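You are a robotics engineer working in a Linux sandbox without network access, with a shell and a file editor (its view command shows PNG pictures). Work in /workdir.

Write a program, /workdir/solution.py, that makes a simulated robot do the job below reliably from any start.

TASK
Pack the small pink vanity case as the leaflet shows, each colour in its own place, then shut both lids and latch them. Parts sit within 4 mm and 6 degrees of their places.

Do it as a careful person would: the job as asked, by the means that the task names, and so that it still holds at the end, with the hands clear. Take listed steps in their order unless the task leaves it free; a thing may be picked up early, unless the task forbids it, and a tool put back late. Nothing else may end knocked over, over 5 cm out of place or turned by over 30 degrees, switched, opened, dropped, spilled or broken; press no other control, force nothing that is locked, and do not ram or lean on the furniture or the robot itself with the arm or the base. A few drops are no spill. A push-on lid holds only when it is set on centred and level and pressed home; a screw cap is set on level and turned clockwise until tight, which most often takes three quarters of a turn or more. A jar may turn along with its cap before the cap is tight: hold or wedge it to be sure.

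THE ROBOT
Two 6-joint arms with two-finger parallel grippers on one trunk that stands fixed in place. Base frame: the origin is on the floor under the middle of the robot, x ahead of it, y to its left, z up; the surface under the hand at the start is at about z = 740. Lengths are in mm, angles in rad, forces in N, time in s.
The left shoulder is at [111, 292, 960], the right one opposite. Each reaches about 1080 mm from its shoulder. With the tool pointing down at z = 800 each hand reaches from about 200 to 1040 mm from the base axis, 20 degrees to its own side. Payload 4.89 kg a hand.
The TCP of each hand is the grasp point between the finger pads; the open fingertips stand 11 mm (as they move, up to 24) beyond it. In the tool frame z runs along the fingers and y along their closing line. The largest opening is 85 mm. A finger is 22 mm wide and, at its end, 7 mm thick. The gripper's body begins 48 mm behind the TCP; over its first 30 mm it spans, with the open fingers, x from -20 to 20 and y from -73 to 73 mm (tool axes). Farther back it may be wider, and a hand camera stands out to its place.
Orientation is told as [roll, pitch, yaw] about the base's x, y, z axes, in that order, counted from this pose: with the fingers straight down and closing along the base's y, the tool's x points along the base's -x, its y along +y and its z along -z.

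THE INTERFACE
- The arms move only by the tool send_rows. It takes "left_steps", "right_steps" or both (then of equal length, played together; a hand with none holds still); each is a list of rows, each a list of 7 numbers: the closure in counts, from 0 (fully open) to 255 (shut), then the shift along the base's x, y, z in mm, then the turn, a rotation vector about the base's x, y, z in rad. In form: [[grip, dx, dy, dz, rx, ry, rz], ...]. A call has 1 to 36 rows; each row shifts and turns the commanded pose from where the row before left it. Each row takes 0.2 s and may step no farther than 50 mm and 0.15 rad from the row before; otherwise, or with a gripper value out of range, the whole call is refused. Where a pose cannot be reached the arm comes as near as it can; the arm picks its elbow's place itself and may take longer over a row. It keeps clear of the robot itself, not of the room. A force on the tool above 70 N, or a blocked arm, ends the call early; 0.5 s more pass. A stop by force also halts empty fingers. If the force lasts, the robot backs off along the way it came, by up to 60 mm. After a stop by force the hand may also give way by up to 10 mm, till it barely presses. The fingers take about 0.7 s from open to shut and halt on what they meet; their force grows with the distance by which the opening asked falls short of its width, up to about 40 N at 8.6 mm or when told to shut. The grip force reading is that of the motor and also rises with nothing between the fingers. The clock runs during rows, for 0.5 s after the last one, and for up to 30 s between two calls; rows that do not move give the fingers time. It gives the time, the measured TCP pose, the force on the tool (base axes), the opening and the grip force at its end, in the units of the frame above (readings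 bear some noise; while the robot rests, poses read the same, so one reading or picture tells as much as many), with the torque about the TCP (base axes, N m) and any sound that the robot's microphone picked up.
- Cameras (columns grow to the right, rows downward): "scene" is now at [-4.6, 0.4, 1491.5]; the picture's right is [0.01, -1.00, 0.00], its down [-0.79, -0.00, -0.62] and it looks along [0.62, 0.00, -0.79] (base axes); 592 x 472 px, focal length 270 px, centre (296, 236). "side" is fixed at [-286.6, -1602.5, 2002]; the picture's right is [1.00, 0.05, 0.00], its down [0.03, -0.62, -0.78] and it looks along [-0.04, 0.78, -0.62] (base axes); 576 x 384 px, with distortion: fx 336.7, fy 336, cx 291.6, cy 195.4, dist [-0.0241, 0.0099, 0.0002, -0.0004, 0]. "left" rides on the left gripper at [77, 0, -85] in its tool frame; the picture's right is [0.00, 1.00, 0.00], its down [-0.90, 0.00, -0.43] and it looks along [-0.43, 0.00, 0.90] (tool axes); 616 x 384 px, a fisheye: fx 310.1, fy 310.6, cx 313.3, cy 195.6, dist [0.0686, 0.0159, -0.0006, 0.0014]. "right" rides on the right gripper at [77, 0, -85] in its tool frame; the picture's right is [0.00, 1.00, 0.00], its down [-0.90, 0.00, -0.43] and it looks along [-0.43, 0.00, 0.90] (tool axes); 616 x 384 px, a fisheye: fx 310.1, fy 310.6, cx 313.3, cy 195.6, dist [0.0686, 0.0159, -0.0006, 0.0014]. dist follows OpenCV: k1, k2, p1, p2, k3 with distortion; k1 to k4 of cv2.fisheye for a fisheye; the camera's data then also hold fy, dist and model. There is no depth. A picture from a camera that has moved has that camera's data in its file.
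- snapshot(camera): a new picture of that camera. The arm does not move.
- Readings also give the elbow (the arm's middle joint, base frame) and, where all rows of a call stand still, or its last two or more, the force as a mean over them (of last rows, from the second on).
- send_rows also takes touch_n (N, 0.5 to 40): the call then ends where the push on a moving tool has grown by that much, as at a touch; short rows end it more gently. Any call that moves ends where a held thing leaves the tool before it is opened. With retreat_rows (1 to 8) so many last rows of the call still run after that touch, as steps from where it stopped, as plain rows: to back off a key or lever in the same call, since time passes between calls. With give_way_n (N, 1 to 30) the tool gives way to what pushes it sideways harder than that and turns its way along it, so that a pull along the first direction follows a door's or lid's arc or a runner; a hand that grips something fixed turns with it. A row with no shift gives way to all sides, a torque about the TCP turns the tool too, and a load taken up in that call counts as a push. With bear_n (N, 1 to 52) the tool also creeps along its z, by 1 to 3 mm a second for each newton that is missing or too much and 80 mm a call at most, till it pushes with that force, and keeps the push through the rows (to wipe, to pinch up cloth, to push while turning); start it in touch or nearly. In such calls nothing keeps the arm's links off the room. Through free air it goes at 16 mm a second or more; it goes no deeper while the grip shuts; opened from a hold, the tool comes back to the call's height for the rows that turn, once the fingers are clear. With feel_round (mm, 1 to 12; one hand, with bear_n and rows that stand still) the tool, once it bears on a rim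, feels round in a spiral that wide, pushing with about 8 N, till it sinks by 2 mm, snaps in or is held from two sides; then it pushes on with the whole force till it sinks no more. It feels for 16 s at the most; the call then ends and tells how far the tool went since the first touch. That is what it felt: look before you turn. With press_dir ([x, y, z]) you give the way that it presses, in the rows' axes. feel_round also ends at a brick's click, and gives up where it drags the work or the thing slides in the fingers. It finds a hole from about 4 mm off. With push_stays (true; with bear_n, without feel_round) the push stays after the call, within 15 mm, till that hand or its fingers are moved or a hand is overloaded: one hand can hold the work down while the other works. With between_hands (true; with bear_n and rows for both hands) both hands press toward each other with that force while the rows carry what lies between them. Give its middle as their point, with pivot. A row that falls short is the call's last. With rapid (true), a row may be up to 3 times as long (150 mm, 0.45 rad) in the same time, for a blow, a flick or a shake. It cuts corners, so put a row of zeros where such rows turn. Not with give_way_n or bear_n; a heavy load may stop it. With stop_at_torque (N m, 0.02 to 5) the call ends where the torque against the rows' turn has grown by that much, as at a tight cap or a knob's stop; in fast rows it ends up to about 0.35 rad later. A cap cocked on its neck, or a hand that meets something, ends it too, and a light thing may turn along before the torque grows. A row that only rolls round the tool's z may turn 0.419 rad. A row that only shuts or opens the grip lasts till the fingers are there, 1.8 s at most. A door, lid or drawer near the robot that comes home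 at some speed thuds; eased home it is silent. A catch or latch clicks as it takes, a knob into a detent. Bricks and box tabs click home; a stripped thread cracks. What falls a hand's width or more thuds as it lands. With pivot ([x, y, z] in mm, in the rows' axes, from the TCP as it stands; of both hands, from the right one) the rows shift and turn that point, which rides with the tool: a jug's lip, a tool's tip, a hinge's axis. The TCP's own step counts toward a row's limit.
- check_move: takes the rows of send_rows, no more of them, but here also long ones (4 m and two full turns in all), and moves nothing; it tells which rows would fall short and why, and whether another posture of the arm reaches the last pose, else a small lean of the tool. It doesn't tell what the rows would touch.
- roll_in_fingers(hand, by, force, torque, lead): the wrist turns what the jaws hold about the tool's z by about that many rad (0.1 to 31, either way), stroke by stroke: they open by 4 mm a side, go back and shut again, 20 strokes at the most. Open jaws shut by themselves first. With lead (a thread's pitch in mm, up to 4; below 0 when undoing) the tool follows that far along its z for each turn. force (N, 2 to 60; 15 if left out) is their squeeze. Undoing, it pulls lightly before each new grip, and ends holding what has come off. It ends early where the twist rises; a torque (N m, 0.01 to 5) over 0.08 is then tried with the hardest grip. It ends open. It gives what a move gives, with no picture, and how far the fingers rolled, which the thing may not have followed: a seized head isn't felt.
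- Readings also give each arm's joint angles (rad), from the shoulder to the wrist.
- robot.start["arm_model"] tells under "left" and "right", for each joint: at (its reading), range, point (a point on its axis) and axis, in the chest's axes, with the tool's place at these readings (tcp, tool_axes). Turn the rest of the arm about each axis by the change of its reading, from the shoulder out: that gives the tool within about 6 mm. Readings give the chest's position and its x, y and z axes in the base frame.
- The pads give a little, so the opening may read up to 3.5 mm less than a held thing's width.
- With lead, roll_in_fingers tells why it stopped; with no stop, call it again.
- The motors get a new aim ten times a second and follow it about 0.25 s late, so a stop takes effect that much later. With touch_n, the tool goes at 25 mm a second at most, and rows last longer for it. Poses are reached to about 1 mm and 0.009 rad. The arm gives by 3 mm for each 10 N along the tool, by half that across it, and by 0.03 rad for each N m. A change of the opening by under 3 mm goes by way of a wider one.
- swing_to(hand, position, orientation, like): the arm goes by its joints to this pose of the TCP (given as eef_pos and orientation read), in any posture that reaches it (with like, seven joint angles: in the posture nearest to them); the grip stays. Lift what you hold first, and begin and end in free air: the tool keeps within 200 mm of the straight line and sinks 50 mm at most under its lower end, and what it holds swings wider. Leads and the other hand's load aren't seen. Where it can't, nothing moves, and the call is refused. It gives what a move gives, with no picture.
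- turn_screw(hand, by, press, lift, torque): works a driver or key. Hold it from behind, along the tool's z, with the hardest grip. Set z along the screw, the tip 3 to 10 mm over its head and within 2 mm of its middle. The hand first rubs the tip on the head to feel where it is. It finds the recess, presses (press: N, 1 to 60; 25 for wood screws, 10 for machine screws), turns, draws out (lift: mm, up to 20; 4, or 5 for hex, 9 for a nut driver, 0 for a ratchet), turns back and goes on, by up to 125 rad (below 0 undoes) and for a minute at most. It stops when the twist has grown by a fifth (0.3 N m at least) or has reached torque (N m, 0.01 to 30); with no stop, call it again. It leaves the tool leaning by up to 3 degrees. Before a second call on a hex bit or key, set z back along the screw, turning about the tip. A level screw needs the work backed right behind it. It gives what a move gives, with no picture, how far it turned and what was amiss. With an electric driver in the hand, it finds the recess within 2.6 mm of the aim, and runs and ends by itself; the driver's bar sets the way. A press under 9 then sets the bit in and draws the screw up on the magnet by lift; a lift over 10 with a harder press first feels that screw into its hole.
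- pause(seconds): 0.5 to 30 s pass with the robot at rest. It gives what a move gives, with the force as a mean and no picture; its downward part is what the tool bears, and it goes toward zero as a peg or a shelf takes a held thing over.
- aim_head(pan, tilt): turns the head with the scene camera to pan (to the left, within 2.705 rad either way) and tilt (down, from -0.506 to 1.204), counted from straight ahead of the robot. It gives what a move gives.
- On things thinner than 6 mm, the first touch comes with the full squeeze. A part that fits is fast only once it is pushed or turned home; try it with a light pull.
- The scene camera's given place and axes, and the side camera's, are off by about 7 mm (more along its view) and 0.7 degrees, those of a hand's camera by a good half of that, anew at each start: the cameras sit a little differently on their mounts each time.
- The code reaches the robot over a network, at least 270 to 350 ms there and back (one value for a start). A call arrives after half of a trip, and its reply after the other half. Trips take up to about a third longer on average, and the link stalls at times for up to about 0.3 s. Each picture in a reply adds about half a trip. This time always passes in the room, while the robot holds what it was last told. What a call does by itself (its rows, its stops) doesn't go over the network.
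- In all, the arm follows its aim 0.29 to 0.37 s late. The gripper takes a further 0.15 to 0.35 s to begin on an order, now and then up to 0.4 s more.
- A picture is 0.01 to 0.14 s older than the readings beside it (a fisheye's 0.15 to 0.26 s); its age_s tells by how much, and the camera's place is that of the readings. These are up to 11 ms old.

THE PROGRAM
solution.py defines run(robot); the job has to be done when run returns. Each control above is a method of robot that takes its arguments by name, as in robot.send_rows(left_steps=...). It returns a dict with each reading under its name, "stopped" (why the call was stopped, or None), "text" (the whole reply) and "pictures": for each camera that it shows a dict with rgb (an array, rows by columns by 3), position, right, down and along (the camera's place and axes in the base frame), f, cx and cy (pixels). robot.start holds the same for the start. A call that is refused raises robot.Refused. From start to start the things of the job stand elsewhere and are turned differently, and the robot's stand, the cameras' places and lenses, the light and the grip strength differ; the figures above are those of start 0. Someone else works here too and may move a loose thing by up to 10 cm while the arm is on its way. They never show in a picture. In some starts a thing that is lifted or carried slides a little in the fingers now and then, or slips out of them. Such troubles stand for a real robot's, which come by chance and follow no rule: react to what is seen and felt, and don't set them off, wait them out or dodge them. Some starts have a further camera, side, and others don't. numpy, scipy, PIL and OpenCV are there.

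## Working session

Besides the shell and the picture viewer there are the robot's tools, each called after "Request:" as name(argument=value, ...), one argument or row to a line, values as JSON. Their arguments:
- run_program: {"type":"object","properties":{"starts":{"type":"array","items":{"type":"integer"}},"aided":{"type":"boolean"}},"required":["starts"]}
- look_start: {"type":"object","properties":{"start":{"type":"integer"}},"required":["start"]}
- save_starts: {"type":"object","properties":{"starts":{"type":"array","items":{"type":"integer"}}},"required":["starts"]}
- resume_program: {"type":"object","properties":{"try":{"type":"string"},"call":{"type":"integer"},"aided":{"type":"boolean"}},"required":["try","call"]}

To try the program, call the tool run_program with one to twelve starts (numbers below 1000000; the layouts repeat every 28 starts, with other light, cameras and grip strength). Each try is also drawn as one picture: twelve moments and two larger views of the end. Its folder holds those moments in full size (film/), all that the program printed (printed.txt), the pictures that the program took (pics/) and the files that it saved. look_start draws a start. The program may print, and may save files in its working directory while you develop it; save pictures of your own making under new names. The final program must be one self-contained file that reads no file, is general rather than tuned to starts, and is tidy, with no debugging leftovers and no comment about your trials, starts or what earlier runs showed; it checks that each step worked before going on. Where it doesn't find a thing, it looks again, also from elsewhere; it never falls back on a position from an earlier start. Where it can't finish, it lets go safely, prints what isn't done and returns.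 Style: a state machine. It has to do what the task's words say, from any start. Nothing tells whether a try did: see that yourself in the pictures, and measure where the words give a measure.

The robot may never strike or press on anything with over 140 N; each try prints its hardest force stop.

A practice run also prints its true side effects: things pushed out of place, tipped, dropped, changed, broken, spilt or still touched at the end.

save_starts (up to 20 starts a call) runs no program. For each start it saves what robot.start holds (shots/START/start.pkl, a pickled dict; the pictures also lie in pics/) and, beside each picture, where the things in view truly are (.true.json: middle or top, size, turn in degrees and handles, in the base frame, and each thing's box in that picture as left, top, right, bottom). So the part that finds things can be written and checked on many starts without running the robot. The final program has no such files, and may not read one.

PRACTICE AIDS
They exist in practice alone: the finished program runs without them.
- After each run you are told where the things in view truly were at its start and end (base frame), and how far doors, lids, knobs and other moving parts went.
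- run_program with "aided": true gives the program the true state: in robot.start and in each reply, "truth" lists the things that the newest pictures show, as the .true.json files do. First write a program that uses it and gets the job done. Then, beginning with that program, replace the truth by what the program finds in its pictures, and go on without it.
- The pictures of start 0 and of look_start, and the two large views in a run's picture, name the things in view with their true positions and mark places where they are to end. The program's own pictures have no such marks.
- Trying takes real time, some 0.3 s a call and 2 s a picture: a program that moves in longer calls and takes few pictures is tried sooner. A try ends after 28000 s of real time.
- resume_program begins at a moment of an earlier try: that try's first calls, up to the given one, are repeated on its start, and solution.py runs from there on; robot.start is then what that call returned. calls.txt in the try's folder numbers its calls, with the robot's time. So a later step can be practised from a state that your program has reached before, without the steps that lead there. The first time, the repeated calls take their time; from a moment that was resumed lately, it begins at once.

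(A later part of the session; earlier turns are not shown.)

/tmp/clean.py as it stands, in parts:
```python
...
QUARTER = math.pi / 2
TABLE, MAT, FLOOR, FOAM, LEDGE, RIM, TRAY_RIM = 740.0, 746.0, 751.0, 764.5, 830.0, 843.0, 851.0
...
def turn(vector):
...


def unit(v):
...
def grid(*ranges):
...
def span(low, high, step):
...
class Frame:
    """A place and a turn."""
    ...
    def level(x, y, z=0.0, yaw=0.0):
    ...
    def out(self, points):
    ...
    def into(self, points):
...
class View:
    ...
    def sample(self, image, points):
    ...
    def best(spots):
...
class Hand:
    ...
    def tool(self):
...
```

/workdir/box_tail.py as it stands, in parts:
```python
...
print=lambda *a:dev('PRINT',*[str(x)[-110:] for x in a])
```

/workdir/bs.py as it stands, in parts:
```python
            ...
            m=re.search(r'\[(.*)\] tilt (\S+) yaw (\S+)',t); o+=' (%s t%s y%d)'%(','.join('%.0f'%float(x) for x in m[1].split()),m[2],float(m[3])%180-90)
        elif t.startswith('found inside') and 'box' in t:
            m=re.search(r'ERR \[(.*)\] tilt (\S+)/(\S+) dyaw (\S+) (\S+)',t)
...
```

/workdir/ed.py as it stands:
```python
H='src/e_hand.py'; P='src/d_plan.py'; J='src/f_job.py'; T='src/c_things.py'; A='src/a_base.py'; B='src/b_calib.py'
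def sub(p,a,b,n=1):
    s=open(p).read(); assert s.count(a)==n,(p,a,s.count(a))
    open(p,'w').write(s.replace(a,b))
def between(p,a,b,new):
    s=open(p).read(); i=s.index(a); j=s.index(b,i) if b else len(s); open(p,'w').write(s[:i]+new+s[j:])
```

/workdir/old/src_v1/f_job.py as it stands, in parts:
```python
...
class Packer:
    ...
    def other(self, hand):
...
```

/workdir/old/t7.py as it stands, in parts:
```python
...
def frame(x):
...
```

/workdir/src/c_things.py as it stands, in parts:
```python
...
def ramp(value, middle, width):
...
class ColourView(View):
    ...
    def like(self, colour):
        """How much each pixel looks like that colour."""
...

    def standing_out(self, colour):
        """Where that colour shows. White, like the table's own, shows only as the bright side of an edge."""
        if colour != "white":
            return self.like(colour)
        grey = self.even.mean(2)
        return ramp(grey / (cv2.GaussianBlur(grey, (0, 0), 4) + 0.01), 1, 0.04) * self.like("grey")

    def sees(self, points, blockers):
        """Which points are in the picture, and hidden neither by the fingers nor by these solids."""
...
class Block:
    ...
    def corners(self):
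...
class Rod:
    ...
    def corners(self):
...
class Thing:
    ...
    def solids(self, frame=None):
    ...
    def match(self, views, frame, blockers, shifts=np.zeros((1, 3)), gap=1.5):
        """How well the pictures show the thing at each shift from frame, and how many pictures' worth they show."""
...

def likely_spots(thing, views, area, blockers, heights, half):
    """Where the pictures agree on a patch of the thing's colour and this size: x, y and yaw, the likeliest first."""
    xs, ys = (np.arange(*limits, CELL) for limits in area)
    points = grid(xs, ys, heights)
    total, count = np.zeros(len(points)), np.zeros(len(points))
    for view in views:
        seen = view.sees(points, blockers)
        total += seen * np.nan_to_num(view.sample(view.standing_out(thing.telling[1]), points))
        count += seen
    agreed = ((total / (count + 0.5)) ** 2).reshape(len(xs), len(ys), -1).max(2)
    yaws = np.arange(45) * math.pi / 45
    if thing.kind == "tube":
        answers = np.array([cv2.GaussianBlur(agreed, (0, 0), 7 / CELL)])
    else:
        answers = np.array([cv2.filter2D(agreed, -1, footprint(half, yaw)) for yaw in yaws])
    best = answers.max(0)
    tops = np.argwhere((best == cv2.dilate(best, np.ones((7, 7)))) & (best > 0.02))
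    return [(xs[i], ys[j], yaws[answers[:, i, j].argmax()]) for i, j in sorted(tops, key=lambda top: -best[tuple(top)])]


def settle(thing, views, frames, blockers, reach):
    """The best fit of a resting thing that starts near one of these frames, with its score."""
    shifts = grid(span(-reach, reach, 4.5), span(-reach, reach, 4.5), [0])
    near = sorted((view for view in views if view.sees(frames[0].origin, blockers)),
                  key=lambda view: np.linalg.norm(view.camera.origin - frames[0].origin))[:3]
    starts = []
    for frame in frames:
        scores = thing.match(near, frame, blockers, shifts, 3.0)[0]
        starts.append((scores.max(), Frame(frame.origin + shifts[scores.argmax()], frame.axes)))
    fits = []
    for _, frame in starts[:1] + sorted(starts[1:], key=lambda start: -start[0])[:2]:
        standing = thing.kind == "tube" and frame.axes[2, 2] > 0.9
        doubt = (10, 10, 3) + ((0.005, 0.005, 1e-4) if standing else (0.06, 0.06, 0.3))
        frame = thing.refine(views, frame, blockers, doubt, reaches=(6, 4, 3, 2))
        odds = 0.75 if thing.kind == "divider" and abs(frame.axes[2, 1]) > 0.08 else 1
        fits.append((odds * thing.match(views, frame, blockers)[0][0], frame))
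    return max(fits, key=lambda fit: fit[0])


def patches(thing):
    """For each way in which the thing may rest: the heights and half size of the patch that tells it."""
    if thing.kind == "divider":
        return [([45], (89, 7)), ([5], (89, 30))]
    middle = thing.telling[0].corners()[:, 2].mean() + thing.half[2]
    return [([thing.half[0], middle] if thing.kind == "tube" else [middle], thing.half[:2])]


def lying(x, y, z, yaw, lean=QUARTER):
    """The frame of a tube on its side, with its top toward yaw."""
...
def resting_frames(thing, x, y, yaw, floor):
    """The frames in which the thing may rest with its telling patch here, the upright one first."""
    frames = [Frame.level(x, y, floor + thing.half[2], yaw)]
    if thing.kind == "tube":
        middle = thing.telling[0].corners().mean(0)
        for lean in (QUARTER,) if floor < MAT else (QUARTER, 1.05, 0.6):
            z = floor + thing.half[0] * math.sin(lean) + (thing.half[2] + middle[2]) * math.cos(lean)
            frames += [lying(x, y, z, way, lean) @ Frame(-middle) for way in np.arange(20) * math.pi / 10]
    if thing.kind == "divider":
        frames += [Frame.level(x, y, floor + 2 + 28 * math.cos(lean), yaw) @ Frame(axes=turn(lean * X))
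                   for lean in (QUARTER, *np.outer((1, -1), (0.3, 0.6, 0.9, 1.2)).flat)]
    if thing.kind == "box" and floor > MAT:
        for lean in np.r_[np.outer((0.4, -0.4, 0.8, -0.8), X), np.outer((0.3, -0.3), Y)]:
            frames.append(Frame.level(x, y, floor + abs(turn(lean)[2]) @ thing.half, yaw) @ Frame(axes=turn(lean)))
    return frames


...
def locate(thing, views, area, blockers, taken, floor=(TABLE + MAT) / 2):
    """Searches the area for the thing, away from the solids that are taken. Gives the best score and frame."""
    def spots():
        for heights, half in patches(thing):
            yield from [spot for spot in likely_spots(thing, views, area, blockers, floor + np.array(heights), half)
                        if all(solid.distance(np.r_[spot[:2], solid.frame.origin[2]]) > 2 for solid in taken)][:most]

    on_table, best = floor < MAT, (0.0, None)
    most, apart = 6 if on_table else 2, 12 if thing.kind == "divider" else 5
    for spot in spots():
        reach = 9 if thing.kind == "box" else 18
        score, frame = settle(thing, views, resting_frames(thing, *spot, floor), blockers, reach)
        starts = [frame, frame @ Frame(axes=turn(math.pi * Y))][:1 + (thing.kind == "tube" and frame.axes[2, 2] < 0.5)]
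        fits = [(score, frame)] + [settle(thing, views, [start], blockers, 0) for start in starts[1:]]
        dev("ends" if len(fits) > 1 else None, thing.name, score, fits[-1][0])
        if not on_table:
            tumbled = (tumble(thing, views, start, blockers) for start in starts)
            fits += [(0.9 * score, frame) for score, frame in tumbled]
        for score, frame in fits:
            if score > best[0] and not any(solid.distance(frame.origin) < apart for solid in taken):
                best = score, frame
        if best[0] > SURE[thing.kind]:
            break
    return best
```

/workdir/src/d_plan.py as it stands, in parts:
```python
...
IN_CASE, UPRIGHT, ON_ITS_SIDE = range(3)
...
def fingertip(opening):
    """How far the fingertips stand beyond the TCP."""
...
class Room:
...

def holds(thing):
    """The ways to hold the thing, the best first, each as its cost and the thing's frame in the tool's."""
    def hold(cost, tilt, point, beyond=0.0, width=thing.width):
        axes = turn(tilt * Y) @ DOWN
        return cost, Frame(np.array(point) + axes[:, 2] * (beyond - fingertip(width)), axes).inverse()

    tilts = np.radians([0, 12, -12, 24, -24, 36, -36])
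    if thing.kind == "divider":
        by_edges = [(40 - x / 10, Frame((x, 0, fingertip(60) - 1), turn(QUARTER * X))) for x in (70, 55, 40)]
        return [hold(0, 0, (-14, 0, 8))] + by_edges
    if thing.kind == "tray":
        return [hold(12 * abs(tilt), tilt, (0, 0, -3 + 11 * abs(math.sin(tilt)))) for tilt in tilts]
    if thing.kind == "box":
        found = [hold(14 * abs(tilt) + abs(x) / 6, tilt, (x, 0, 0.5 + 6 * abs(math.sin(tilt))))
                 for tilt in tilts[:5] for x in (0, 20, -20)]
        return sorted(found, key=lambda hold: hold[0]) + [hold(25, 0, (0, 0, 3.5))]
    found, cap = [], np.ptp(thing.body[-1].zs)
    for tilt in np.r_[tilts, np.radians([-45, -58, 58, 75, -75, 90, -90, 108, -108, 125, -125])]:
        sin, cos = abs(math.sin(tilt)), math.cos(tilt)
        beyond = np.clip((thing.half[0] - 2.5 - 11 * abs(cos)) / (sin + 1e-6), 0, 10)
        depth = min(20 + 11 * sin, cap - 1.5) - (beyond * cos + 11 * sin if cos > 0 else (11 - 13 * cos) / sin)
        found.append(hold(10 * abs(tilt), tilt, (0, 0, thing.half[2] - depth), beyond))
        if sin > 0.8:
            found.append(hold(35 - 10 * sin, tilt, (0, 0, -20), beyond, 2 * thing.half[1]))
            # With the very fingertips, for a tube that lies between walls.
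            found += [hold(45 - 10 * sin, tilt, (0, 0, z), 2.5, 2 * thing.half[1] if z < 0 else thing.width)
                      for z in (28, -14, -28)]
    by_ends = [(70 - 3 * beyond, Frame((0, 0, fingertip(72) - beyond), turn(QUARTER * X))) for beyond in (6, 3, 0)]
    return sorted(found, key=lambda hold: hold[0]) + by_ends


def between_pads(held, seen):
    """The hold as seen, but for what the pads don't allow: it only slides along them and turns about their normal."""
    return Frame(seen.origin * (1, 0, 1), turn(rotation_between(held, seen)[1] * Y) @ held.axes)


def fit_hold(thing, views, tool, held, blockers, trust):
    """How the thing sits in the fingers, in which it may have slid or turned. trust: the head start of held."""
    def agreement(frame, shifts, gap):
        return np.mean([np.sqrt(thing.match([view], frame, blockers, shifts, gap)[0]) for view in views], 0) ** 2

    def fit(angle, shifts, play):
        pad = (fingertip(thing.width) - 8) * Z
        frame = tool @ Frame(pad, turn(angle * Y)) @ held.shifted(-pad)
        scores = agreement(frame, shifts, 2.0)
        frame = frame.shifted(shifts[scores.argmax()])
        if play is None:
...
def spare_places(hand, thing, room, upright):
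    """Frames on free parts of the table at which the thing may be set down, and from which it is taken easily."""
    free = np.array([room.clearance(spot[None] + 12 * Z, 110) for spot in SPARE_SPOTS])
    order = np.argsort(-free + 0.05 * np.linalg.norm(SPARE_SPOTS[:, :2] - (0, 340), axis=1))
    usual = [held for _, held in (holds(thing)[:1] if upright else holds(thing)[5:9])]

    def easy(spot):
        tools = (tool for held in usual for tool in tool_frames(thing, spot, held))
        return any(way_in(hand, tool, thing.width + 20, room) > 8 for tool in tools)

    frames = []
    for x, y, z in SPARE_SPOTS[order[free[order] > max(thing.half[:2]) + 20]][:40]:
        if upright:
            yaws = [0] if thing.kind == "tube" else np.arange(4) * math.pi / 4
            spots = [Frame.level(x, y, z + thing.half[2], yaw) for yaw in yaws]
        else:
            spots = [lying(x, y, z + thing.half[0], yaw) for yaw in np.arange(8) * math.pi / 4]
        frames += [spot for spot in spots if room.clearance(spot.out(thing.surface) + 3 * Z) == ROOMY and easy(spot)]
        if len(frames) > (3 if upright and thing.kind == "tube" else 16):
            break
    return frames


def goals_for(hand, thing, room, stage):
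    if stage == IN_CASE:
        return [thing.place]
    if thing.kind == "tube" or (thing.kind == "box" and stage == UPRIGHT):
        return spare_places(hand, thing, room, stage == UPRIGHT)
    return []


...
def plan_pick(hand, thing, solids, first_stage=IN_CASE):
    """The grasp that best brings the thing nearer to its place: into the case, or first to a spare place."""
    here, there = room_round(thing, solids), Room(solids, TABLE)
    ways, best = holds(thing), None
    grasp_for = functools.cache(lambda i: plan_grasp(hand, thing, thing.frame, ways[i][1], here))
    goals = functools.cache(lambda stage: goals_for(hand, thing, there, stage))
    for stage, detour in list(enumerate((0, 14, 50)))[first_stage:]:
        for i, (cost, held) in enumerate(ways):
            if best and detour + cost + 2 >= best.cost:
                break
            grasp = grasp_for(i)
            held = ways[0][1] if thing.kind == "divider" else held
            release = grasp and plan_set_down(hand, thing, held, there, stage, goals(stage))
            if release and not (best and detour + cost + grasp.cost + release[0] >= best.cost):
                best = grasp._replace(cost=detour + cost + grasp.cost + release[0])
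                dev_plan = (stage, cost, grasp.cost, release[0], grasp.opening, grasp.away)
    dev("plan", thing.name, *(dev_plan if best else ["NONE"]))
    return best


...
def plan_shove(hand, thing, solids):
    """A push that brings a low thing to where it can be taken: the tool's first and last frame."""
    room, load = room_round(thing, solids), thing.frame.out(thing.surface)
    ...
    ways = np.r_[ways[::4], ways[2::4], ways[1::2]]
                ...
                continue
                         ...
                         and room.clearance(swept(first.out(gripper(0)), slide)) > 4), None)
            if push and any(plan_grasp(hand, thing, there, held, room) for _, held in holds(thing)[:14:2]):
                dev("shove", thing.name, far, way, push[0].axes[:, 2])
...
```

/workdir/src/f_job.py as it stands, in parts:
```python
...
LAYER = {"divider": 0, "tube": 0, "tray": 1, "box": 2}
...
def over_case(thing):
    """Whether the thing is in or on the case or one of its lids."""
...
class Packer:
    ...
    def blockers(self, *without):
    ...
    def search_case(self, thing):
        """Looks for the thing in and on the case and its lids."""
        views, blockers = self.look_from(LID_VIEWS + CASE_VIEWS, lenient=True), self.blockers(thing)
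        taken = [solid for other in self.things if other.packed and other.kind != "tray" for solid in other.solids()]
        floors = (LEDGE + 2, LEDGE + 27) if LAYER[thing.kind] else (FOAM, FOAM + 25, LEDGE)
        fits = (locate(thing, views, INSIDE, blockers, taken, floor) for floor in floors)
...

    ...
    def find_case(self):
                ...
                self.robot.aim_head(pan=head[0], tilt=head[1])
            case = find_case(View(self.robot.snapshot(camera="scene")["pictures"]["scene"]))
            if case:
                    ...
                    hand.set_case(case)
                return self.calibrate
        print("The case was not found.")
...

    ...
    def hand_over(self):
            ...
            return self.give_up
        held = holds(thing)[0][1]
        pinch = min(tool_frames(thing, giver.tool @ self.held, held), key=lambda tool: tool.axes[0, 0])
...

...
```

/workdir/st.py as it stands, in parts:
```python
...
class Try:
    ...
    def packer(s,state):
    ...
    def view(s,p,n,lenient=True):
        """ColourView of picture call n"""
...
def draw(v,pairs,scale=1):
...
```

```bash
cd /workdir && export OMP_NUM_THREADS=1 OPENBLAS_NUM_THREADS=1; grep "found inside" runs/050_start10{3,5,6,7}/dev.txt | cut -c14-150 | sed 's/dev.txt://; s/found inside//'; cat > t40.py <<'E'
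from st import *
ims=[]
for d,end in (('103',229),('105',293),('106',202),('106',227),('107',177),('107',245)):
    T=Try('runs/050_start'+d)
    s=[x for x in T.S if x[0]>=end][0]; p=T.packer(s[2]); t=p.thing
    ns=[n for n in range(end+1) if T.C[n][1]=='snapshot'][-5:]
    v=T.view(p,ns[-1]); im=draw(v,[(t,t.frame)])[20:380,90:520]; im=np.ascontiguousarray(im); cv2.putText(im,'%s %d'%(d,end),(2,14),0,0.5,(0,255,255),2); ims.append(im)
cv2.imwrite('v/b.png',np.vstack([np.hstack(ims[:3]),np.hstack(ims[3:])]))
E
python t40.py
```

```text
t103/[156 247]  green box at [ 60.2  56.1 842.8] ERR [0.2 1.1 0.8] tilt 3.7/0 dyaw 0.4 0.78
t103/[182 290]  green box at [ 60.1  54.3 842.4] ERR [0.1 0.3 0.4] tilt 1.1/0 dyaw 0.6 0.76
t103/[203 331]  green box at [ 57.8  41.7 842.8] ERR [-0.2 -0.3  0.8] tilt 1.3/0 dyaw 0.4 0.73
t103/[229 382]  white box at [113.3  50.2 818.1] ERR [ -33.7 -470.8   68.1] tilt 91.7/0 dyaw -87.0 0.62
t103/[251 430]  white box at [ 69.6 -81.5 834.6] ERR [ -77.4 -602.5   84.6] tilt 85.0/0 dyaw 32.7 0.67
t103/[273 477]  white box at [  48.6 -101.3  822.3] ERR [ -98.4 -622.3   72.3] tilt 72.5/0 dyaw 4.0 0.70
t103/[299 527]  lemon box at [-133.4  -13.6  874. ] ERR [-251.4 -489.6  113. ] tilt 48.8/27 dyaw -67.2 0.05
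t103/[346 602]  lilac box at [-20.9 110.7 855.1] ERR [ 0.1 -0.3  0.1] tilt 28.0/28 dyaw -0.0 0.94
t103/[371 665]  lilac box at [-22.3  77.8 858.9] ERR [-0.3 -0.2 -0.1] tilt 19.3/20 dyaw -0.6 0.90
t103/[397 706]  lilac box at [-25.9  75.  857.8] ERR [ 0.1  0.  -0.2] tilt 18.4/19 dyaw -0.5 0.91
t103/[444 784]  lemon box at [-164.1   27.9  828.5] ERR [-294.1 -446.1   68.5] tilt 84.1/26 dyaw -85.9 0.09
t103/[531 918]  white box at [108.5  65.1 838.2] ERR [ -38.5 -455.9   88.2] tilt 6.3/0 dyaw -87.9 0.46
t103/[578 993]  white box at [-50.3 -35.8 848.6] ERR [-0.3  0.2  0.6] tilt 11.5/12 dyaw -0.5 0.93
t105/[126 210]  lemon box at [ 74.3 -22.3 847.2] ERR [ 0.3 -0.3  0.2] tilt 9.5/10 dyaw 0.3 0.92
t105/[152 252]  lemon box at [ 74.5 -29.5 842.8] ERR [ 0.5 -0.5  0.8] tilt 1.4/0 dyaw 0.2 0.88
t105/[199 334]  white box at [-40.2   7.6 865.7] ERR [ 0.8 -0.4  0.7] tilt 19.8/21 dyaw -0.3 0.88
t105/[225 379]  white box at [-40.9   7.4 865.8] ERR [0.1 0.4 0.8] tilt 20.7/21 dyaw 0.2 0.90
t105/[273 461]  lilac box at [ 54.8 134.5 854.3] ERR [-0.2  0.5  1.3] tilt 45.4/45 dyaw 0.1 0.89
t105/[298 526]  lilac box at [ 54.6  63.5 852.6] ERR [-0.4  0.5  0.6] tilt 24.2/155 dyaw -0.0 0.90
t105/[324 571]  lilac box at [-38.5  49.2 848. ] ERR [0.5 0.2 1. ] tilt 6.4/174 dyaw 0.2 0.87
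t106/[128 218]  green box at [ 77.7  93.8 860.2] ERR [ 0.7 -0.2  0.2] tilt 1.9/3 dyaw 0.2 0.80
t106/[154 262]  green box at [ 76.   92.6 860.4] ERR [0.  0.6 0.4] tilt 3.9/5 dyaw 0.3 0.79
t106/[202 346]  white box at [ 19.8 130.8 864.6] ERR [-2.2 -3.2 11.6] tilt 12.5/45 dyaw -0.5 0.61
t106/[227 413]  white box at [  5.   59.8 836.6] ERR [-17.   -4.2 -25.4] tilt 37.3/180 dyaw 90.0 0.56
t106/[274 495]  lilac box at [ -6.2 129.9 865. ] ERR [-0.2  0.9  1. ] tilt 62.7/63 dyaw -0.1 0.70
t106/[299 564]  lilac box at [ -5.9 108.9 858.4] ERR [ 0.1 -0.1  0.4] tilt 30.7/148 dyaw 0.6 0.80
t106/[324 628]  lilac box at [ -7.   80.6 874.3] ERR [ 0.  -0.4  1.3] tilt 24.7/154 dyaw 0.1 0.90
t106/[339 654]  lilac box at [ -7.1  80.7 873.9] ERR [-0.1 -0.3  0.9] tilt 24.9/154 dyaw 0.1 0.91
t106/[354 680]  lilac box at [ -7.   80.8 873.9] ERR [-0.  -0.2  0.9] tilt 24.8/154 dyaw 0.1 0.90
t106/[369 706]  lilac box at [ -6.9  80.7 873.9] ERR [ 0.1 -0.3  0.9] tilt 24.8/154 dyaw 0.1 0.90
t107/[126 205]  green box at [105.6 121.9 863.8] ERR [ 2.6  2.9 -4.2] tilt 27.8/52 dyaw -21.6 0.63
t107/[151 267]  green box at [ 71.2  40.4 852.6] ERR [ 0.2 -0.6  0.6] tilt 11.5/169 dyaw -0.7 0.82
t107/[177 308]  green box at [ 64.2  42.3 842.7] ERR [ 0.2 -0.7  0.7] tilt 1.7/180 dyaw -0.0 0.82
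t107/[225 386]  lemon box at [ 45.1 130.7 862.8] ERR [ 0.1 -0.3  0.8] tilt 59.8/59 dyaw -0.2 0.81
t107/[250 449]  lemon box at [ 44.8  70.  862.3] ERR [-0.2 -0.   0.3] tilt 4.2/176 dyaw 0.1 0.87
t107/[276 491]  lemon box at [ 45.5  69.2 862.3] ERR [ 0.5 -0.8  0.3] tilt 4.1/176 dyaw 0.3 0.87
t107/[323 571]  white box at [-41.8  26.9 863. ] ERR [ 0.2 -0.1  1. ] tilt 23.2/24 dyaw 4.6 0.92
t107/[349 613]  white box at [-51.1  41.2 847.4] ERR [-0.1  0.2  1.4] tilt 5.4/6 dyaw -0.5 0.91
```

View /workdir/v/b.png

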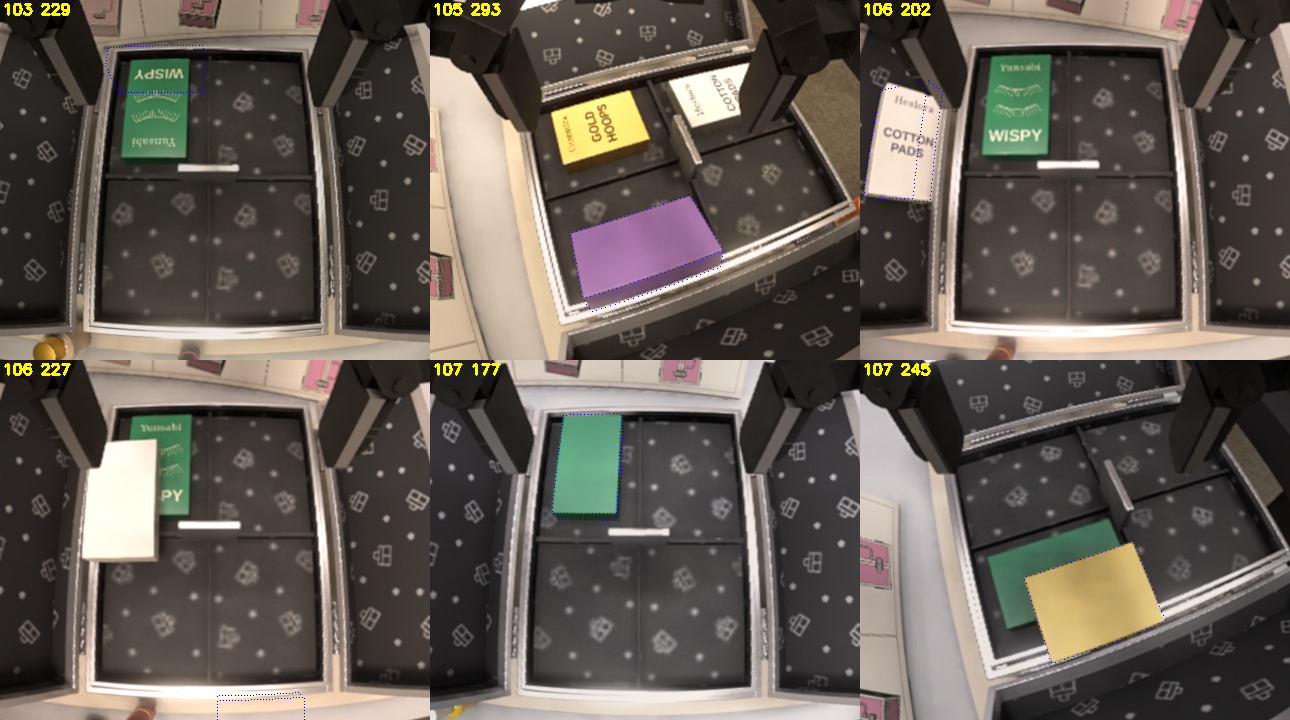

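```bash
cd /workdir && export OMP_NUM_THREADS=1 OPENBLAS_NUM_THREADS=1; cat lg.py | head -20; cat > t41.py <<'E'
from st import *
def stat(t,views,frame,blockers):
    xs,ys=span(6-t.half[0],t.half[0]-6,1.5),span(-20,20,1.5)
    pts=frame.out(grid(xs,ys,[10])).reshape(len(xs),len(ys),3); out=[]
    for v in views:
        seen=v.sees(pts,blockers); g=np.where(seen,v.sample(np.log(v.even.mean(2)+0.1),pts),np.nan)
        d=abs(2*g[3:-3]-g[6:]-g[:-6]); d=d[np.isfinite(d)]
        if len(d)>400 and unit(frame.into(v.camera.origin))[2]>0.6: out.append(np.percentile(d,88))
    return np.array(out)
for d in sorted(glob.glob('runs/050*'))+sorted(glob.glob('runs/048*')):
    T=Try(d); o=[]
    for a,b in zip(T.S,T.S[1:]):
        if a[1] not in('search','calibrate') or a[2]['hand']!='left': continue
        p=T.packer(b[2]); ns=[n for n in range(a[0]+1,b[0]+1) if T.C[n][1]=='snapshot']
        views=[T.view(p,n) for n in (ns[6:] if a[1]=='calibrate' else ns)]
        for t in ([p.thing] if a[1]=='search' else p.things):
            if t.kind=='box' and t.frame:
                s=stat(t,views,t.frame,p.blockers(t))
                o.append('%s%s%d:%s'%(t.name[:2],'*' if over_case(t) else '',b[0],'%.0f/%.0f'%(100*np.median(s),100*s.max()) if len(s) else '-'))
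    print(d[-3:],' '.join(o))
E
python t41.py
```

```text
import pickle,cv2,re,glob,numpy as np
def calls(d,decode=True):
    out=[]
    with open(d+'/log.pkl','rb') as f:
        while True:
            try: n,name,k,r=pickle.load(f)
            except Exception: break
            if decode:
                for p in r['pictures'].values(): p['rgb']=cv2.imdecode(p['rgb'],1)
            out.append((n,name,k,r))
    return out
def survey(d):
    C=calls(d); S={}
    for l in open(d+'/dev.txt'):
        m=re.match(r'\[(\d+) \d+\] PIC (.*)',l)
        if m:
            r=C[int(m[1])+1][3]; p=list(r['pictures'].values())[0]; p['truth']=r.get('truth'); S[m[2]]=p
    T=[]
    for c in C[::-1]:
        for t in c[3].get('truth') or []:
100 gr44:44/48 le44:37/39 li44:28/31 wh44:22/31 gr*126:60/64 gr*151:54/55 gr*177:56/57 wh*223:38/44 wh*249:30/43 le381:34/40 le428:34/48 le475:35/48 li536:22/32 li572:21/32 li618:17/30 li654:16/29 li690:16/30
101 gr44:39/47 le44:32/37 li44:26/29 wh44:23/25 gr*128:44/48 gr*154:45/46 wh*202:29/34 wh*228:32/35 li*275:44/45 li*300:42/46 li*326:42/45
102 gr44:35/41 le44:25/33 li44:20/27 wh44:18/21 wh*126:26/29 wh*152:27/28 li*200:29/36 gr*226:43/48 gr*252:49/56 le*299:43/46 le*324:45/48 le*350:37/42 li*428:30/35
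103 gr44:43/49 le44:39/42 li44:30/36 wh44:25/28 gr130:45/48 gr*156:48/50 gr*182:49/50 gr*203:46/52 wh*229:- wh*251:- wh273:- le320:35/45 li*346:46/47 li*371:49/51 li*397:48/51 le465:35/47 wh552:28/30 wh*578:29/38
104 gr44:41/49 le44:46/50 li44:34/39 wh44:29/33 gr*126:52/59 gr*152:52/57 li*200:60/62 li*225:57/59 li*251:46/55 li*272:49/54 wh*298:42/45 wh*324:43/48
105 gr44:36/41 le44:30/36 li44:27/54 wh44:19/29 le*126:48/52 le*152:40/42 wh*199:30/38 wh*225:29/36 li*273:40/45 li*298:1/2 li*324:1/2
106 gr44:38/44 le44:32/35 li44:27/35 wh44:22/26 gr*128:40/50 gr*154:42/51 wh*202:35/40 wh248:1/2 li*274:38/38 li*299:2/4 li*324:2/3 li*339:2/3 li*354:2/3 li*369:2/3
107 gr44:35/43 le44:29/39 li44:22/35 wh44:17/27 gr*126:48/62 gr*151:2/3 gr*177:1/3 le*225:51/52 le*250:1/3 le*276:1/3 wh*323:32/38 wh*349:32/34
143 gr44:36/45 le44:42/44 li44:26/36 wh44:17/30
144 gr44:39/46 le44:34/40 li44:33/34 wh44:21/27 gr472:45/45 gr502:44/46
145 gr44:41/45 le44:29/37 li44:24/34 wh44:17/26 li465:29/35
146 gr44:38/47 le44:33/33 li44:26/33 wh44:23/25
147 gr44:42/52 le44:40/42 li44:28/31 wh44:28/29 li462:29/30 li491:24/27
148 gr44:43/53 le44:40/50 li44:33/39 wh44:26/28
149 gr44:34/44 le44:39/40 li44:30/33 wh44:26/33
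150 gr44:36/45 le44:31/34 li44:27/30 wh44:21/23
151 gr44:34/40 le44:25/29 li44:20/30 wh44:18/18 le455:24/31 le482:22/32
152 gr44:37/42 le44:30/34 li44:26/30 wh44:16/25 le421:26/32
153 gr44:37/46 le44:30/35 li44:28/33 wh44:21/24
154 gr44:44/47 le44:34/40 li44:28/33 wh44:22/27
```

```bash
cd /workdir && export OMP_NUM_THREADS=1 OPENBLAS_NUM_THREADS=1; cp -r src old/src_v12; cat > e4.py <<'E'
from ed import *
sub(T,'''        """Where that colour shows. White, like the table's own, shows only as the bright side of an edge."""
        if colour != "white":
            return self.like(colour)
        grey = self.even.mean(2)
''','''        """Where that colour shows. On the table, white shows only as the bright side of an edge."""
        if colour != "white":
            return self.like(colour)
        grey = self.even.mean(2)
        if not on_table:
            return ramp(grey, 0.75, 0.14) * self.like(colour)
''')
sub(T,'def standing_out(self, colour):','def standing_out(self, colour, on_table):')
sub(T,'def likely_spots(thing, views, area, blockers, heights, half):','def likely_spots(thing, views, area, blockers, floor, heights, half):')
sub(T,'''    points = grid(xs, ys, heights)
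''','''    points = grid(xs, ys, heights) + floor * Z
''')
sub(T,'view.standing_out(thing.telling[1]), points))','view.standing_out(thing.telling[1], floor < MAT), points))')
sub(T,'blockers, floor + np.array(heights), half)','blockers, floor, heights, half)')
sub(T,'''        odds = 0.75 if thing.kind == "divider" and abs(frame.axes[2, 1]) > 0.08 else 1
        fits.append((odds * thing.match(views, frame, blockers)[0][0], frame))
''','''        fallen = {"divider": abs(frame.axes[2, 1]) > 0.08, "box": abs(frame.axes[2, 2]) < 0.3}.get(thing.kind)
        fits.append(((0.75 if fallen else 1) * thing.match(views, frame, blockers)[0][0], frame))
''')
sub(T,'''    middle = thing.telling[0].corners()[:, 2].mean() + thing.half[2]
''','''    if thing.kind == "box":
        return [([2 * thing.half[up]], np.delete(thing.half, up)) for up in (2, 1, 0)]
    middle = thing.telling[0].corners()[:, 2].mean() + thing.half[2]
''')
sub(T,'''    if thing.kind == "box" and floor > MAT:
        for lean in np.r_[np.outer((0.4, -0.4, 0.8, -0.8), X), np.outer((0.3, -0.3), Y)]:
            frames.append(Frame.level(x, y, floor + abs(turn(lean)[2]) @ thing.half, yaw) @ Frame(axes=turn(lean)))
    return frames
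''','''    if thing.kind == "box":
        leans = [*np.outer((0.4, -0.4, 0.8, -0.8), X), 0.3 * Y, -0.3 * Y] if floor > MAT else []
        for axes in (turn(QUARTER * X), turn(QUARTER * Z) @ turn(QUARTER * Y), *map(turn, leans)):
            frames.append(Frame.level(x, y, floor + abs(axes[2]) @ thing.half, yaw) @ Frame(axes=axes))
    return frames


def faces(thing, views, frame, blockers):
    """For each picture that shows a box's large face: how it faces the top (-1 to 1), points on it, which are seen."""
    xs, ys = span(6 - thing.half[0], thing.half[0] - 6, 1.5), span(-20, 20, 1.5)
    for view in views:
        facing = unit(frame.into(view.camera.origin))[2]
        points = frame.out(grid(xs, ys, [thing.half[2] * np.sign(facing)])).reshape(len(xs), len(ys), 3)
        seen = view.sees(points, blockers)
        if abs(facing) > 0.3 and seen.mean() > 0.4:
            yield view, facing, points, seen


def filled(thing, views, frame, blockers):
    """Whether the face of a box over the case has the box's colour."""
    parts = [view.sample(view.standing_out(thing.telling[1], False), points[seen]).mean()
             for view, _, points, seen in faces(thing, views, frame, blockers)]
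    return sum(parts) > 0.5 * len(parts)


def by_its_label(thing, views, frame, blockers):
    """That frame of a box, turned over if the pictures show a blank top or a printed bottom."""
    votes = 0.0
    for view, facing, points, seen in faces(thing, views, frame, blockers):
        grey = np.where(seen, view.sample(np.log(view.even.mean(2) + 0.1), points), np.nan)
        ripples = abs(2 * grey[3:-3] - grey[6:] - grey[:-6]) > 0.07
        votes += facing if ripples.sum() > 0.1 * seen.sum() else -facing
    return frame if votes >= 0 else frame @ Frame(axes=turn(math.pi * X))
''')
sub(T,'''            fits += [(0.9 * score, frame) for score, frame in tumbled]
''','''            fits += [(0.9 * score, frame) for score, frame in tumbled]
            fits = [fit for fit in fits if thing.kind != "box" or filled(thing, views, fit[1], blockers)]
''')
sub(T,'''            break
    return best
''','''            break
    if thing.kind == "box" and best[1]:
        return best[0], by_its_label(thing, views, best[1], blockers)
    return best
''')
sub(J,'''        taken = [solid for other in self.things if other.packed and other.kind != "tray" for solid in other.solids()]
''','''        taken = [solid for other in self.things if other.packed and not LAYER[thing.kind] for solid in other.solids()]
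''')
sub(P,'''    if thing.kind == "box":
        found = [hold(14''','''    if thing.kind == "box" and thing.frame.axes[2, 2] < 0.5:
        # A box that has tumbled is righted by quarter turns, with slanting fingers: onto its end, then its bottom.
        by_faces = [(12, Frame((0, 0, fingertip(20) + 6), turn(QUARTER * X) @ turn((0.5 + k) * QUARTER * Z))
                     @ Frame(axes=turn(flip * X))) for k in (0, 1) for flip in (0, math.pi)]
        return [hold(0, tilt, (0, 0, 4 * math.cos(tilt)))
                for tilt in np.radians(np.outer((45, 135, 35, 145, 55, 125), (-1, 1))).flat] + by_faces
    if thing.kind == "box":
        found = [hold(14''')
sub(P,'''    usual = [held for _, held in (holds(thing)[:1] if upright else holds(thing)[5:9])]
''','''    if upright:
        usual = [holds(thing, thing.place)[0][1]]
    else:
        usual = [held for _, held in holds(thing, lying(0, 0, 0, 0)) if -0.85 < held.axes[2, 2] < -0.5][:4]
''')
sub(P,'''def holds(thing):
    """The ways to hold the thing, the best first, each as its cost and the thing's frame in the tool's."""''','''def holds(thing, frame):
    """The ways to hold a thing that rests so, the best first: the cost and the thing's frame in the tool's."""''')
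sub(P,'thing.kind == "box" and thing.frame.axes[2, 2] < 0.5:','thing.kind == "box" and frame.axes[2, 2] < 0.5:')
sub(P,'ways, best = holds(thing), None','ways, best = holds(thing, thing.frame), None')
sub(P,'in holds(thing)[:14:2]','in holds(thing, there)[:14:2]')
sub(J,'held = holds(thing)[0][1]','held = holds(thing, thing.place)[0][1]')
sub(P,'''    if thing.kind == "tube" or (thing.kind == "box" and stage == UPRIGHT):
''','''    along, _, up = thing.frame.axes[2]
    if thing.kind == "tube" or thing.kind == "box" and (stage == UPRIGHT or up < 0.5 and abs(along) < 0.98):
''')
E
PYTHONPATH=. python e4.py && python fin.py /tmp/s.py && cat > t42.py <<'E'
from st import *
for d in sys.argv[1:]:
    T=Try(d)
    for a,b in zip(T.S,T.S[1:]):
        if a[1]!='search' or a[2]['hand']!='left': continue
        p=T.packer(a[2]); t=p.thing
        if t.kind!='box': continue
        ns=[n for n in range(a[0]+1,b[0]+1) if T.C[n][1]=='snapshot'][:5]
        views=[T.view(p,n) for n in ns]; t.frame=None
        p.look_from=lambda *a,**k:views
        t0=time.time(); p.search_case(t); t1=time.time(); l=NOTE.lines[-1]
        g=t.frame and p.plan_pick(t)
        print(d[-3:],b[0],re.sub(' +',' ',l[13:]),'%.0fs'%(t1-t0),'plan',g and '%.0f %s'%(g.cost,g.tool.axes[:,2]),'%.0fs'%(time.time()-t1))
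E
(python t42.py runs/050_start10{0,3,5} > o1.txt 2>&1 &  python t42.py runs/050_start10{4,6,7,2} > o2.txt 2>&1; wait); cat o1.txt o2.txt
```

```text
unused: []
undefined: set()
1815 lines
100 126 green box at [ 58. 111.5 853. ] ERR [ 0. 0.5 -0. ] tilt 46.6/45 dyaw -0.1 0.85 14s plan None 0s
100 151 green box at [ 56.8 59. 851.6] ERR [-0.2 -0. 0.6] tilt 22.4/23 dyaw 0.1 0.86 5s plan 18 [ 0.    0.38 -0.92] 0s
100 177 green box at [ 56.4 57.6 851.6] ERR [-0.6 -0.4 0.6] tilt 22.1/22 dyaw -0.2 0.85 5s plan 21 [-0.    0.38 -0.93] 1s
100 223 white box at [-40.4 6. 865.3] ERR [ 0.6 -0. 0.3] tilt 20.3/21 dyaw 0.3 0.94 5s plan 9 [ 0.35 -0.01 -0.94] 0s
100 249 white box at [-40.4 5.8 865.4] ERR [ 0.6 -0.2 0.4] tilt 19.8/20 dyaw 0.2 0.94 5s plan 9 [ 0.34 -0.01 -0.94] 0s
100 318 lilac box at [156.7 95.5 841.3] ERR [-41.3 14.5 50.3] tilt 75.2/96 dyaw 19.6 0.31 22s plan None 0s
100 381 lemon box NONE 0.00 9s plan None 0s
100 428 lemon box NONE 0.00 14s plan None 0s
100 475 lemon box NONE 0.00 18s plan None 0s
100 536 lilac box at [161.6 72.7 824.1] ERR [-36.4 -8.3 33.1] tilt 99.7/96 dyaw 77.5 0.43 19s plan None 0s
100 572 lilac box at [160.3 94.4 842.9] ERR [-37.7 13.4 51.9] tilt 73.8/96 dyaw 31.6 0.36 19s plan None 0s
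100 618 lilac box at [140.3 63.8 857.5] ERR [-55.7 19.8 91.5] tilt 110.2/90 dyaw 16.9 0.24 19s plan None 0s
100 654 lilac box at [145.8 41.6 816.5] ERR [-50.2 -2.4 50.5] tilt 50.5/90 dyaw 0.8 0.48 20s plan None 0s
100 690 lilac box NONE 0.00 20s plan None 0s
103 130 green box NONE 0.00 0s plan None 0s
103 156 green box at [ 60.2 56.1 842.8] ERR [0.2 1.1 0.8] tilt 3.7/0 dyaw 0.4 0.78 4s plan 55 [ 0.01 -0.06 -1.  ] 0s
103 182 green box at [ 60.1 54.3 842.4] ERR [0.1 0.3 0.4] tilt 1.1/0 dyaw 0.6 0.76 13s plan None 0s
103 203 x at [ 57.9 41.8 842.3] ERR [-0.1 -0.2 0.3] tilt 0.0/0 dyaw 0.4 0.73 [ 0.19 -0.81 0. ] 5 14s plan 32 [ 0.  0. -1.] 0s
103 229 white box at [114.5 75.1 879.4] ERR [ -32.5 -445.9 129.4] tilt 107.6/0 dyaw 85.8 0.47 17s plan None 0s
103 251 white box at [101.1 64.3 855.8] ERR [ -45.9 -456.7 105.8] tilt 50.8/0 dyaw -84.9 0.47 18s plan None 0s
103 273 white box at [-139.9 -63.7 827.8] ERR [-286.9 -584.7 77.8] tilt 137.4/0 dyaw -67.9 0.42 17s plan None 0s
103 320 lemon box NONE 0.00 18s plan None 0s
103 346 lilac box at [-20.9 110.7 855.1] ERR [ 0.1 -0.3 0.1] tilt 28.0/28 dyaw -0.0 0.94 13s plan None 0s
103 371 lilac box at [-22.3 77.8 858.9] ERR [-0.3 -0.2 -0.1] tilt 19.3/20 dyaw -0.6 0.90 4s plan 12 [ 0.    0.33 -0.94] 0s
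103 397 lilac box at [-25.9 75. 857.8] ERR [ 0.1 0. -0.2] tilt 18.4/19 dyaw -0.5 0.91 4s plan 12 [ 0.01  0.31 -0.95] 0s
103 465 lemon box NONE 0.00 17s plan None 0s
103 552 white box at [-138.3 -64.5 831. ] ERR [-285.3 -585.5 81. ] tilt 135.4/0 dyaw -65.2 0.43 18s plan None 0s
103 578 white box at [-50.3 -35.8 848.6] ERR [-0.3 0.2 0.6] tilt 11.5/12 dyaw -0.5 0.93 4s plan 20 [ 0.12  0.16 -0.98] 1s
105 126 lemon box at [ 74.3 -22.3 847.2] ERR [ 0.3 -0.3 0.2] tilt 9.5/10 dyaw 0.3 0.92 4s plan 13 [ 0.01  0.16 -0.99] 0s
105 152 lemon box at [ 74.5 -29.5 842.8] ERR [ 0.5 -0.5 0.8] tilt 1.4/0 dyaw 0.2 0.88 4s plan 24 [ 0.02 -0.02 -1.  ] 1s
105 199 white box at [-40.2 7.6 865.7] ERR [ 0.8 -0.4 0.7] tilt 19.8/21 dyaw -0.3 0.88 5s plan 9 [ 0.34 -0.02 -0.94] 0s
105 225 white box at [-40.9 7.4 865.8] ERR [0.1 0.4 0.8] tilt 20.6/21 dyaw 0.2 0.90 5s plan 9 [ 0.35 -0.02 -0.94] 0s
105 273 lilac box at [ 54.8 134.5 854.3] ERR [-0.2 0.5 1.3] tilt 45.4/45 dyaw 0.1 0.89 7s plan None 0s
105 298 lilac box at [ 54.6 63.5 852.6] ERR [-0.4 0.5 0.6] tilt 155.8/155 dyaw -0.0 0.90 4s plan None 0s
105 324 lilac box at [-38.5 49.2 848. ] ERR [0.5 0.2 1. ] tilt 173.6/174 dyaw 0.2 0.87 4s plan None 0s
104 126 x at [ 54. 45.3 842.3] ERR [0. 0.3 0.3] tilt 0.0/0 dyaw 0.4 0.77 [-3.68 2.73 -0. ] 5 15s plan 61 [ 0. -0. -1.] 0s
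104 152 x at [ 54. 46.6 842.3] ERR [-0. -0.4 0.3] tilt 0.0/0 dyaw -0.3 0.76 [-3.71 4. -0. ] 5 15s plan 30 [ 0. -0. -1.] 1s
104 200 lilac box at [-33.4 111.4 855.6] ERR [ 0.6 -0.6 -0.4] tilt 18.4/18 dyaw 0.2 0.94 5s plan None 0s
104 225 lilac box at [-34.8 69.4 856.9] ERR [ 0.2 0.4 -0.1] tilt 17.0/17 dyaw -0.6 0.93 5s plan 16 [ 0.4   0.31 -0.86] 1s
104 251 lilac box at [-58.3 53.2 842. ] ERR [-0.3 0.2 -0. ] tilt 0.2/0 dyaw 0.5 0.86 5s plan None 0s
104 272 x at [-56.6 42.4 842.3] ERR [0.4 0.4 0.3] tilt 0.0/0 dyaw 0.4 0.83 [ 1.07 -0.21 -0. ] 5 6s plan 32 [ 0.  0. -1.] 0s
104 298 white box at [ 11. 71.2 862.1] ERR [-0. 0.2 0.1] tilt 4.5/5 dyaw 0.4 0.91 4s plan 16 [-0.18  0.03 -0.98] 0s
104 324 white box at [ 3.1 65.1 862. ] ERR [ 0.1 0.1 -0. ] tilt 0.3/0 dyaw 0.0 0.92 5s plan 12 [ 0. -0. -1.] 0s
106 128 green box at [ 77.7 93.8 860.2] ERR [ 0.7 -0.2 0.2] tilt 1.9/3 dyaw 0.2 0.80 4s plan 25 [ 0.   -0.03 -1.  ] 1s
106 154 green box at [ 76. 92.6 860.4] ERR [0. 0.6 0.4] tilt 3.9/5 dyaw 0.3 0.79 4s plan 24 [ 0.   -0.07 -1.  ] 1s
106 202 white box at [ 21.9 134.6 854.3] ERR [-0.1 0.6 1.3] tilt 45.3/45 dyaw 0.1 0.83 13s plan None 0s
106 248 white box at [ 21.5 64.1 863. ] ERR [-0.5 0.1 1. ] tilt 179.7/180 dyaw -0.4 0.88 4s plan 54 [-0.57 -0.02 -0.82] 0s
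106 274 lilac box at [ -6.2 129.9 865. ] ERR [-0.2 0.9 1. ] tilt 62.6/63 dyaw -0.1 0.70 18s plan None 0s
106 299 lilac box at [ -5.9 108.9 858.4] ERR [ 0.1 -0.1 0.4] tilt 149.3/148 dyaw 0.6 0.80 5s plan None 0s
106 324 lilac box at [ -7. 80.6 874.3] ERR [ 0. -0.4 1.3] tilt 155.3/154 dyaw 0.1 0.90 4s plan None 0s
106 339 lilac box at [ -7.1 80.7 873.9] ERR [-0.1 -0.3 0.9] tilt 155.1/154 dyaw 0.1 0.91 4s plan None 0s
106 354 lilac box at [ -7. 80.8 873.9] ERR [-0. -0.2 0.9] tilt 155.2/154 dyaw 0.1 0.90 4s plan None 0s
106 369 lilac box at [ -6.9 80.7 873.9] ERR [ 0.1 -0.3 0.9] tilt 155.2/154 dyaw 0.1 0.90 4s plan None 0s
107 126 green box at [102.9 119.4 868.4] ERR [-0.1 0.4 0.4] tilt 53.7/52 dyaw -21.7 0.77 10s plan None 0s
107 151 green box at [ 71.2 40.4 852.6] ERR [ 0.2 -0.6 0.6] tilt 168.5/169 dyaw -0.7 0.82 4s plan 57 [-0.36  0.21 -0.91] 0s
107 177 green box at [ 64.2 42.3 842.7] ERR [ 0.2 -0.7 0.7] tilt 178.3/180 dyaw -0.0 0.82 4s plan None 0s
107 225 lemon box at [ 45.1 130.7 862.8] ERR [ 0.1 -0.3 0.8] tilt 59.8/59 dyaw -0.2 0.81 7s plan None 0s
107 250 lemon box at [ 44.8 70. 862.3] ERR [-0.2 -0. 0.3] tilt 175.8/176 dyaw 0.1 0.87 4s plan 53 [ 0.58 -0.06 -0.81] 0s
107 276 lemon box at [ 45.5 69.2 862.3] ERR [ 0.5 -0.8 0.3] tilt 175.9/176 dyaw 0.3 0.87 4s plan 53 [ 0.58 -0.07 -0.81] 0s
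107 323 white box at [-42. 26.9 863.1] ERR [ 0. -0.1 1.1] tilt 23.5/24 dyaw 4.8 0.83 4s plan 9 [ 0.38 -0.13 -0.92] 0s
107 349 white box at [-51.1 41.2 847.4] ERR [-0.1 0.2 1.4] tilt 5.4/6 dyaw -0.5 0.91 4s plan 33 [ 0.09 -0.01 -1.  ] 1s
102 126 white box at [-24. 53.7 849.3] ERR [-0. -0.3 1.3] tilt 7.4/8 dyaw 0.2 0.93 4s plan 30 [-0.09 -0.05 -0.99] 0s
102 152 white box at [-23. 47.4 850. ] ERR [0. 0.4 2. ] tilt 7.7/8 dyaw 0.4 0.90 4s plan 30 [ 0.13 -0.05 -0.99] 1s
102 200 x at [-57.9 41.7 842.3] ERR [0.1 0.7 0.3] tilt 0.0/0 dyaw 0.4 0.87 [-0.23 -0.88 0.01] 5 4s plan 32 [ 0.  0. -1.] 0s
102 226 green box at [ 58.8 147.6 867.4] ERR [-0.2 -0.4 1.4] tilt 46.3/45 dyaw 1.1 0.68 17s plan 11 [ 0.02  0.72 -0.69] 0s
102 252 green box at [ 42.5 66.5 856.4] ERR [0.5 0.5 0.4] tilt 17.4/18 dyaw 3.2 0.84 4s plan 15 [ 0.01  0.3  -0.95] 0s
102 299 lemon box at [ 18.4 111.8 854.4] ERR [-0.6 0.8 1.4] tilt 44.9/45 dyaw 0.0 0.77 14s plan None 0s
102 324 lemon box at [ 18.2 81.7 861.8] ERR [0.2 0.7 1.8] tilt 23.1/23 dyaw 0.7 0.91 4s plan 53 [-0.4   0.36 -0.84] 0s
102 350 lemon box at [ 16.1 88.9 861.9] ERR [0.1 0.9 1.9] tilt 4.7/5 dyaw 0.3 0.81 4s plan 30 [ 0.01 -0.08 -1.  ] 0s
102 428 lilac box at [-57.6 40. 843.6] ERR [ 0.4 -0. 1.6] tilt 2.8/0 dyaw 0.2 0.86 4s plan 32 [-0.01 -0.05 -1.  ] 1s
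```

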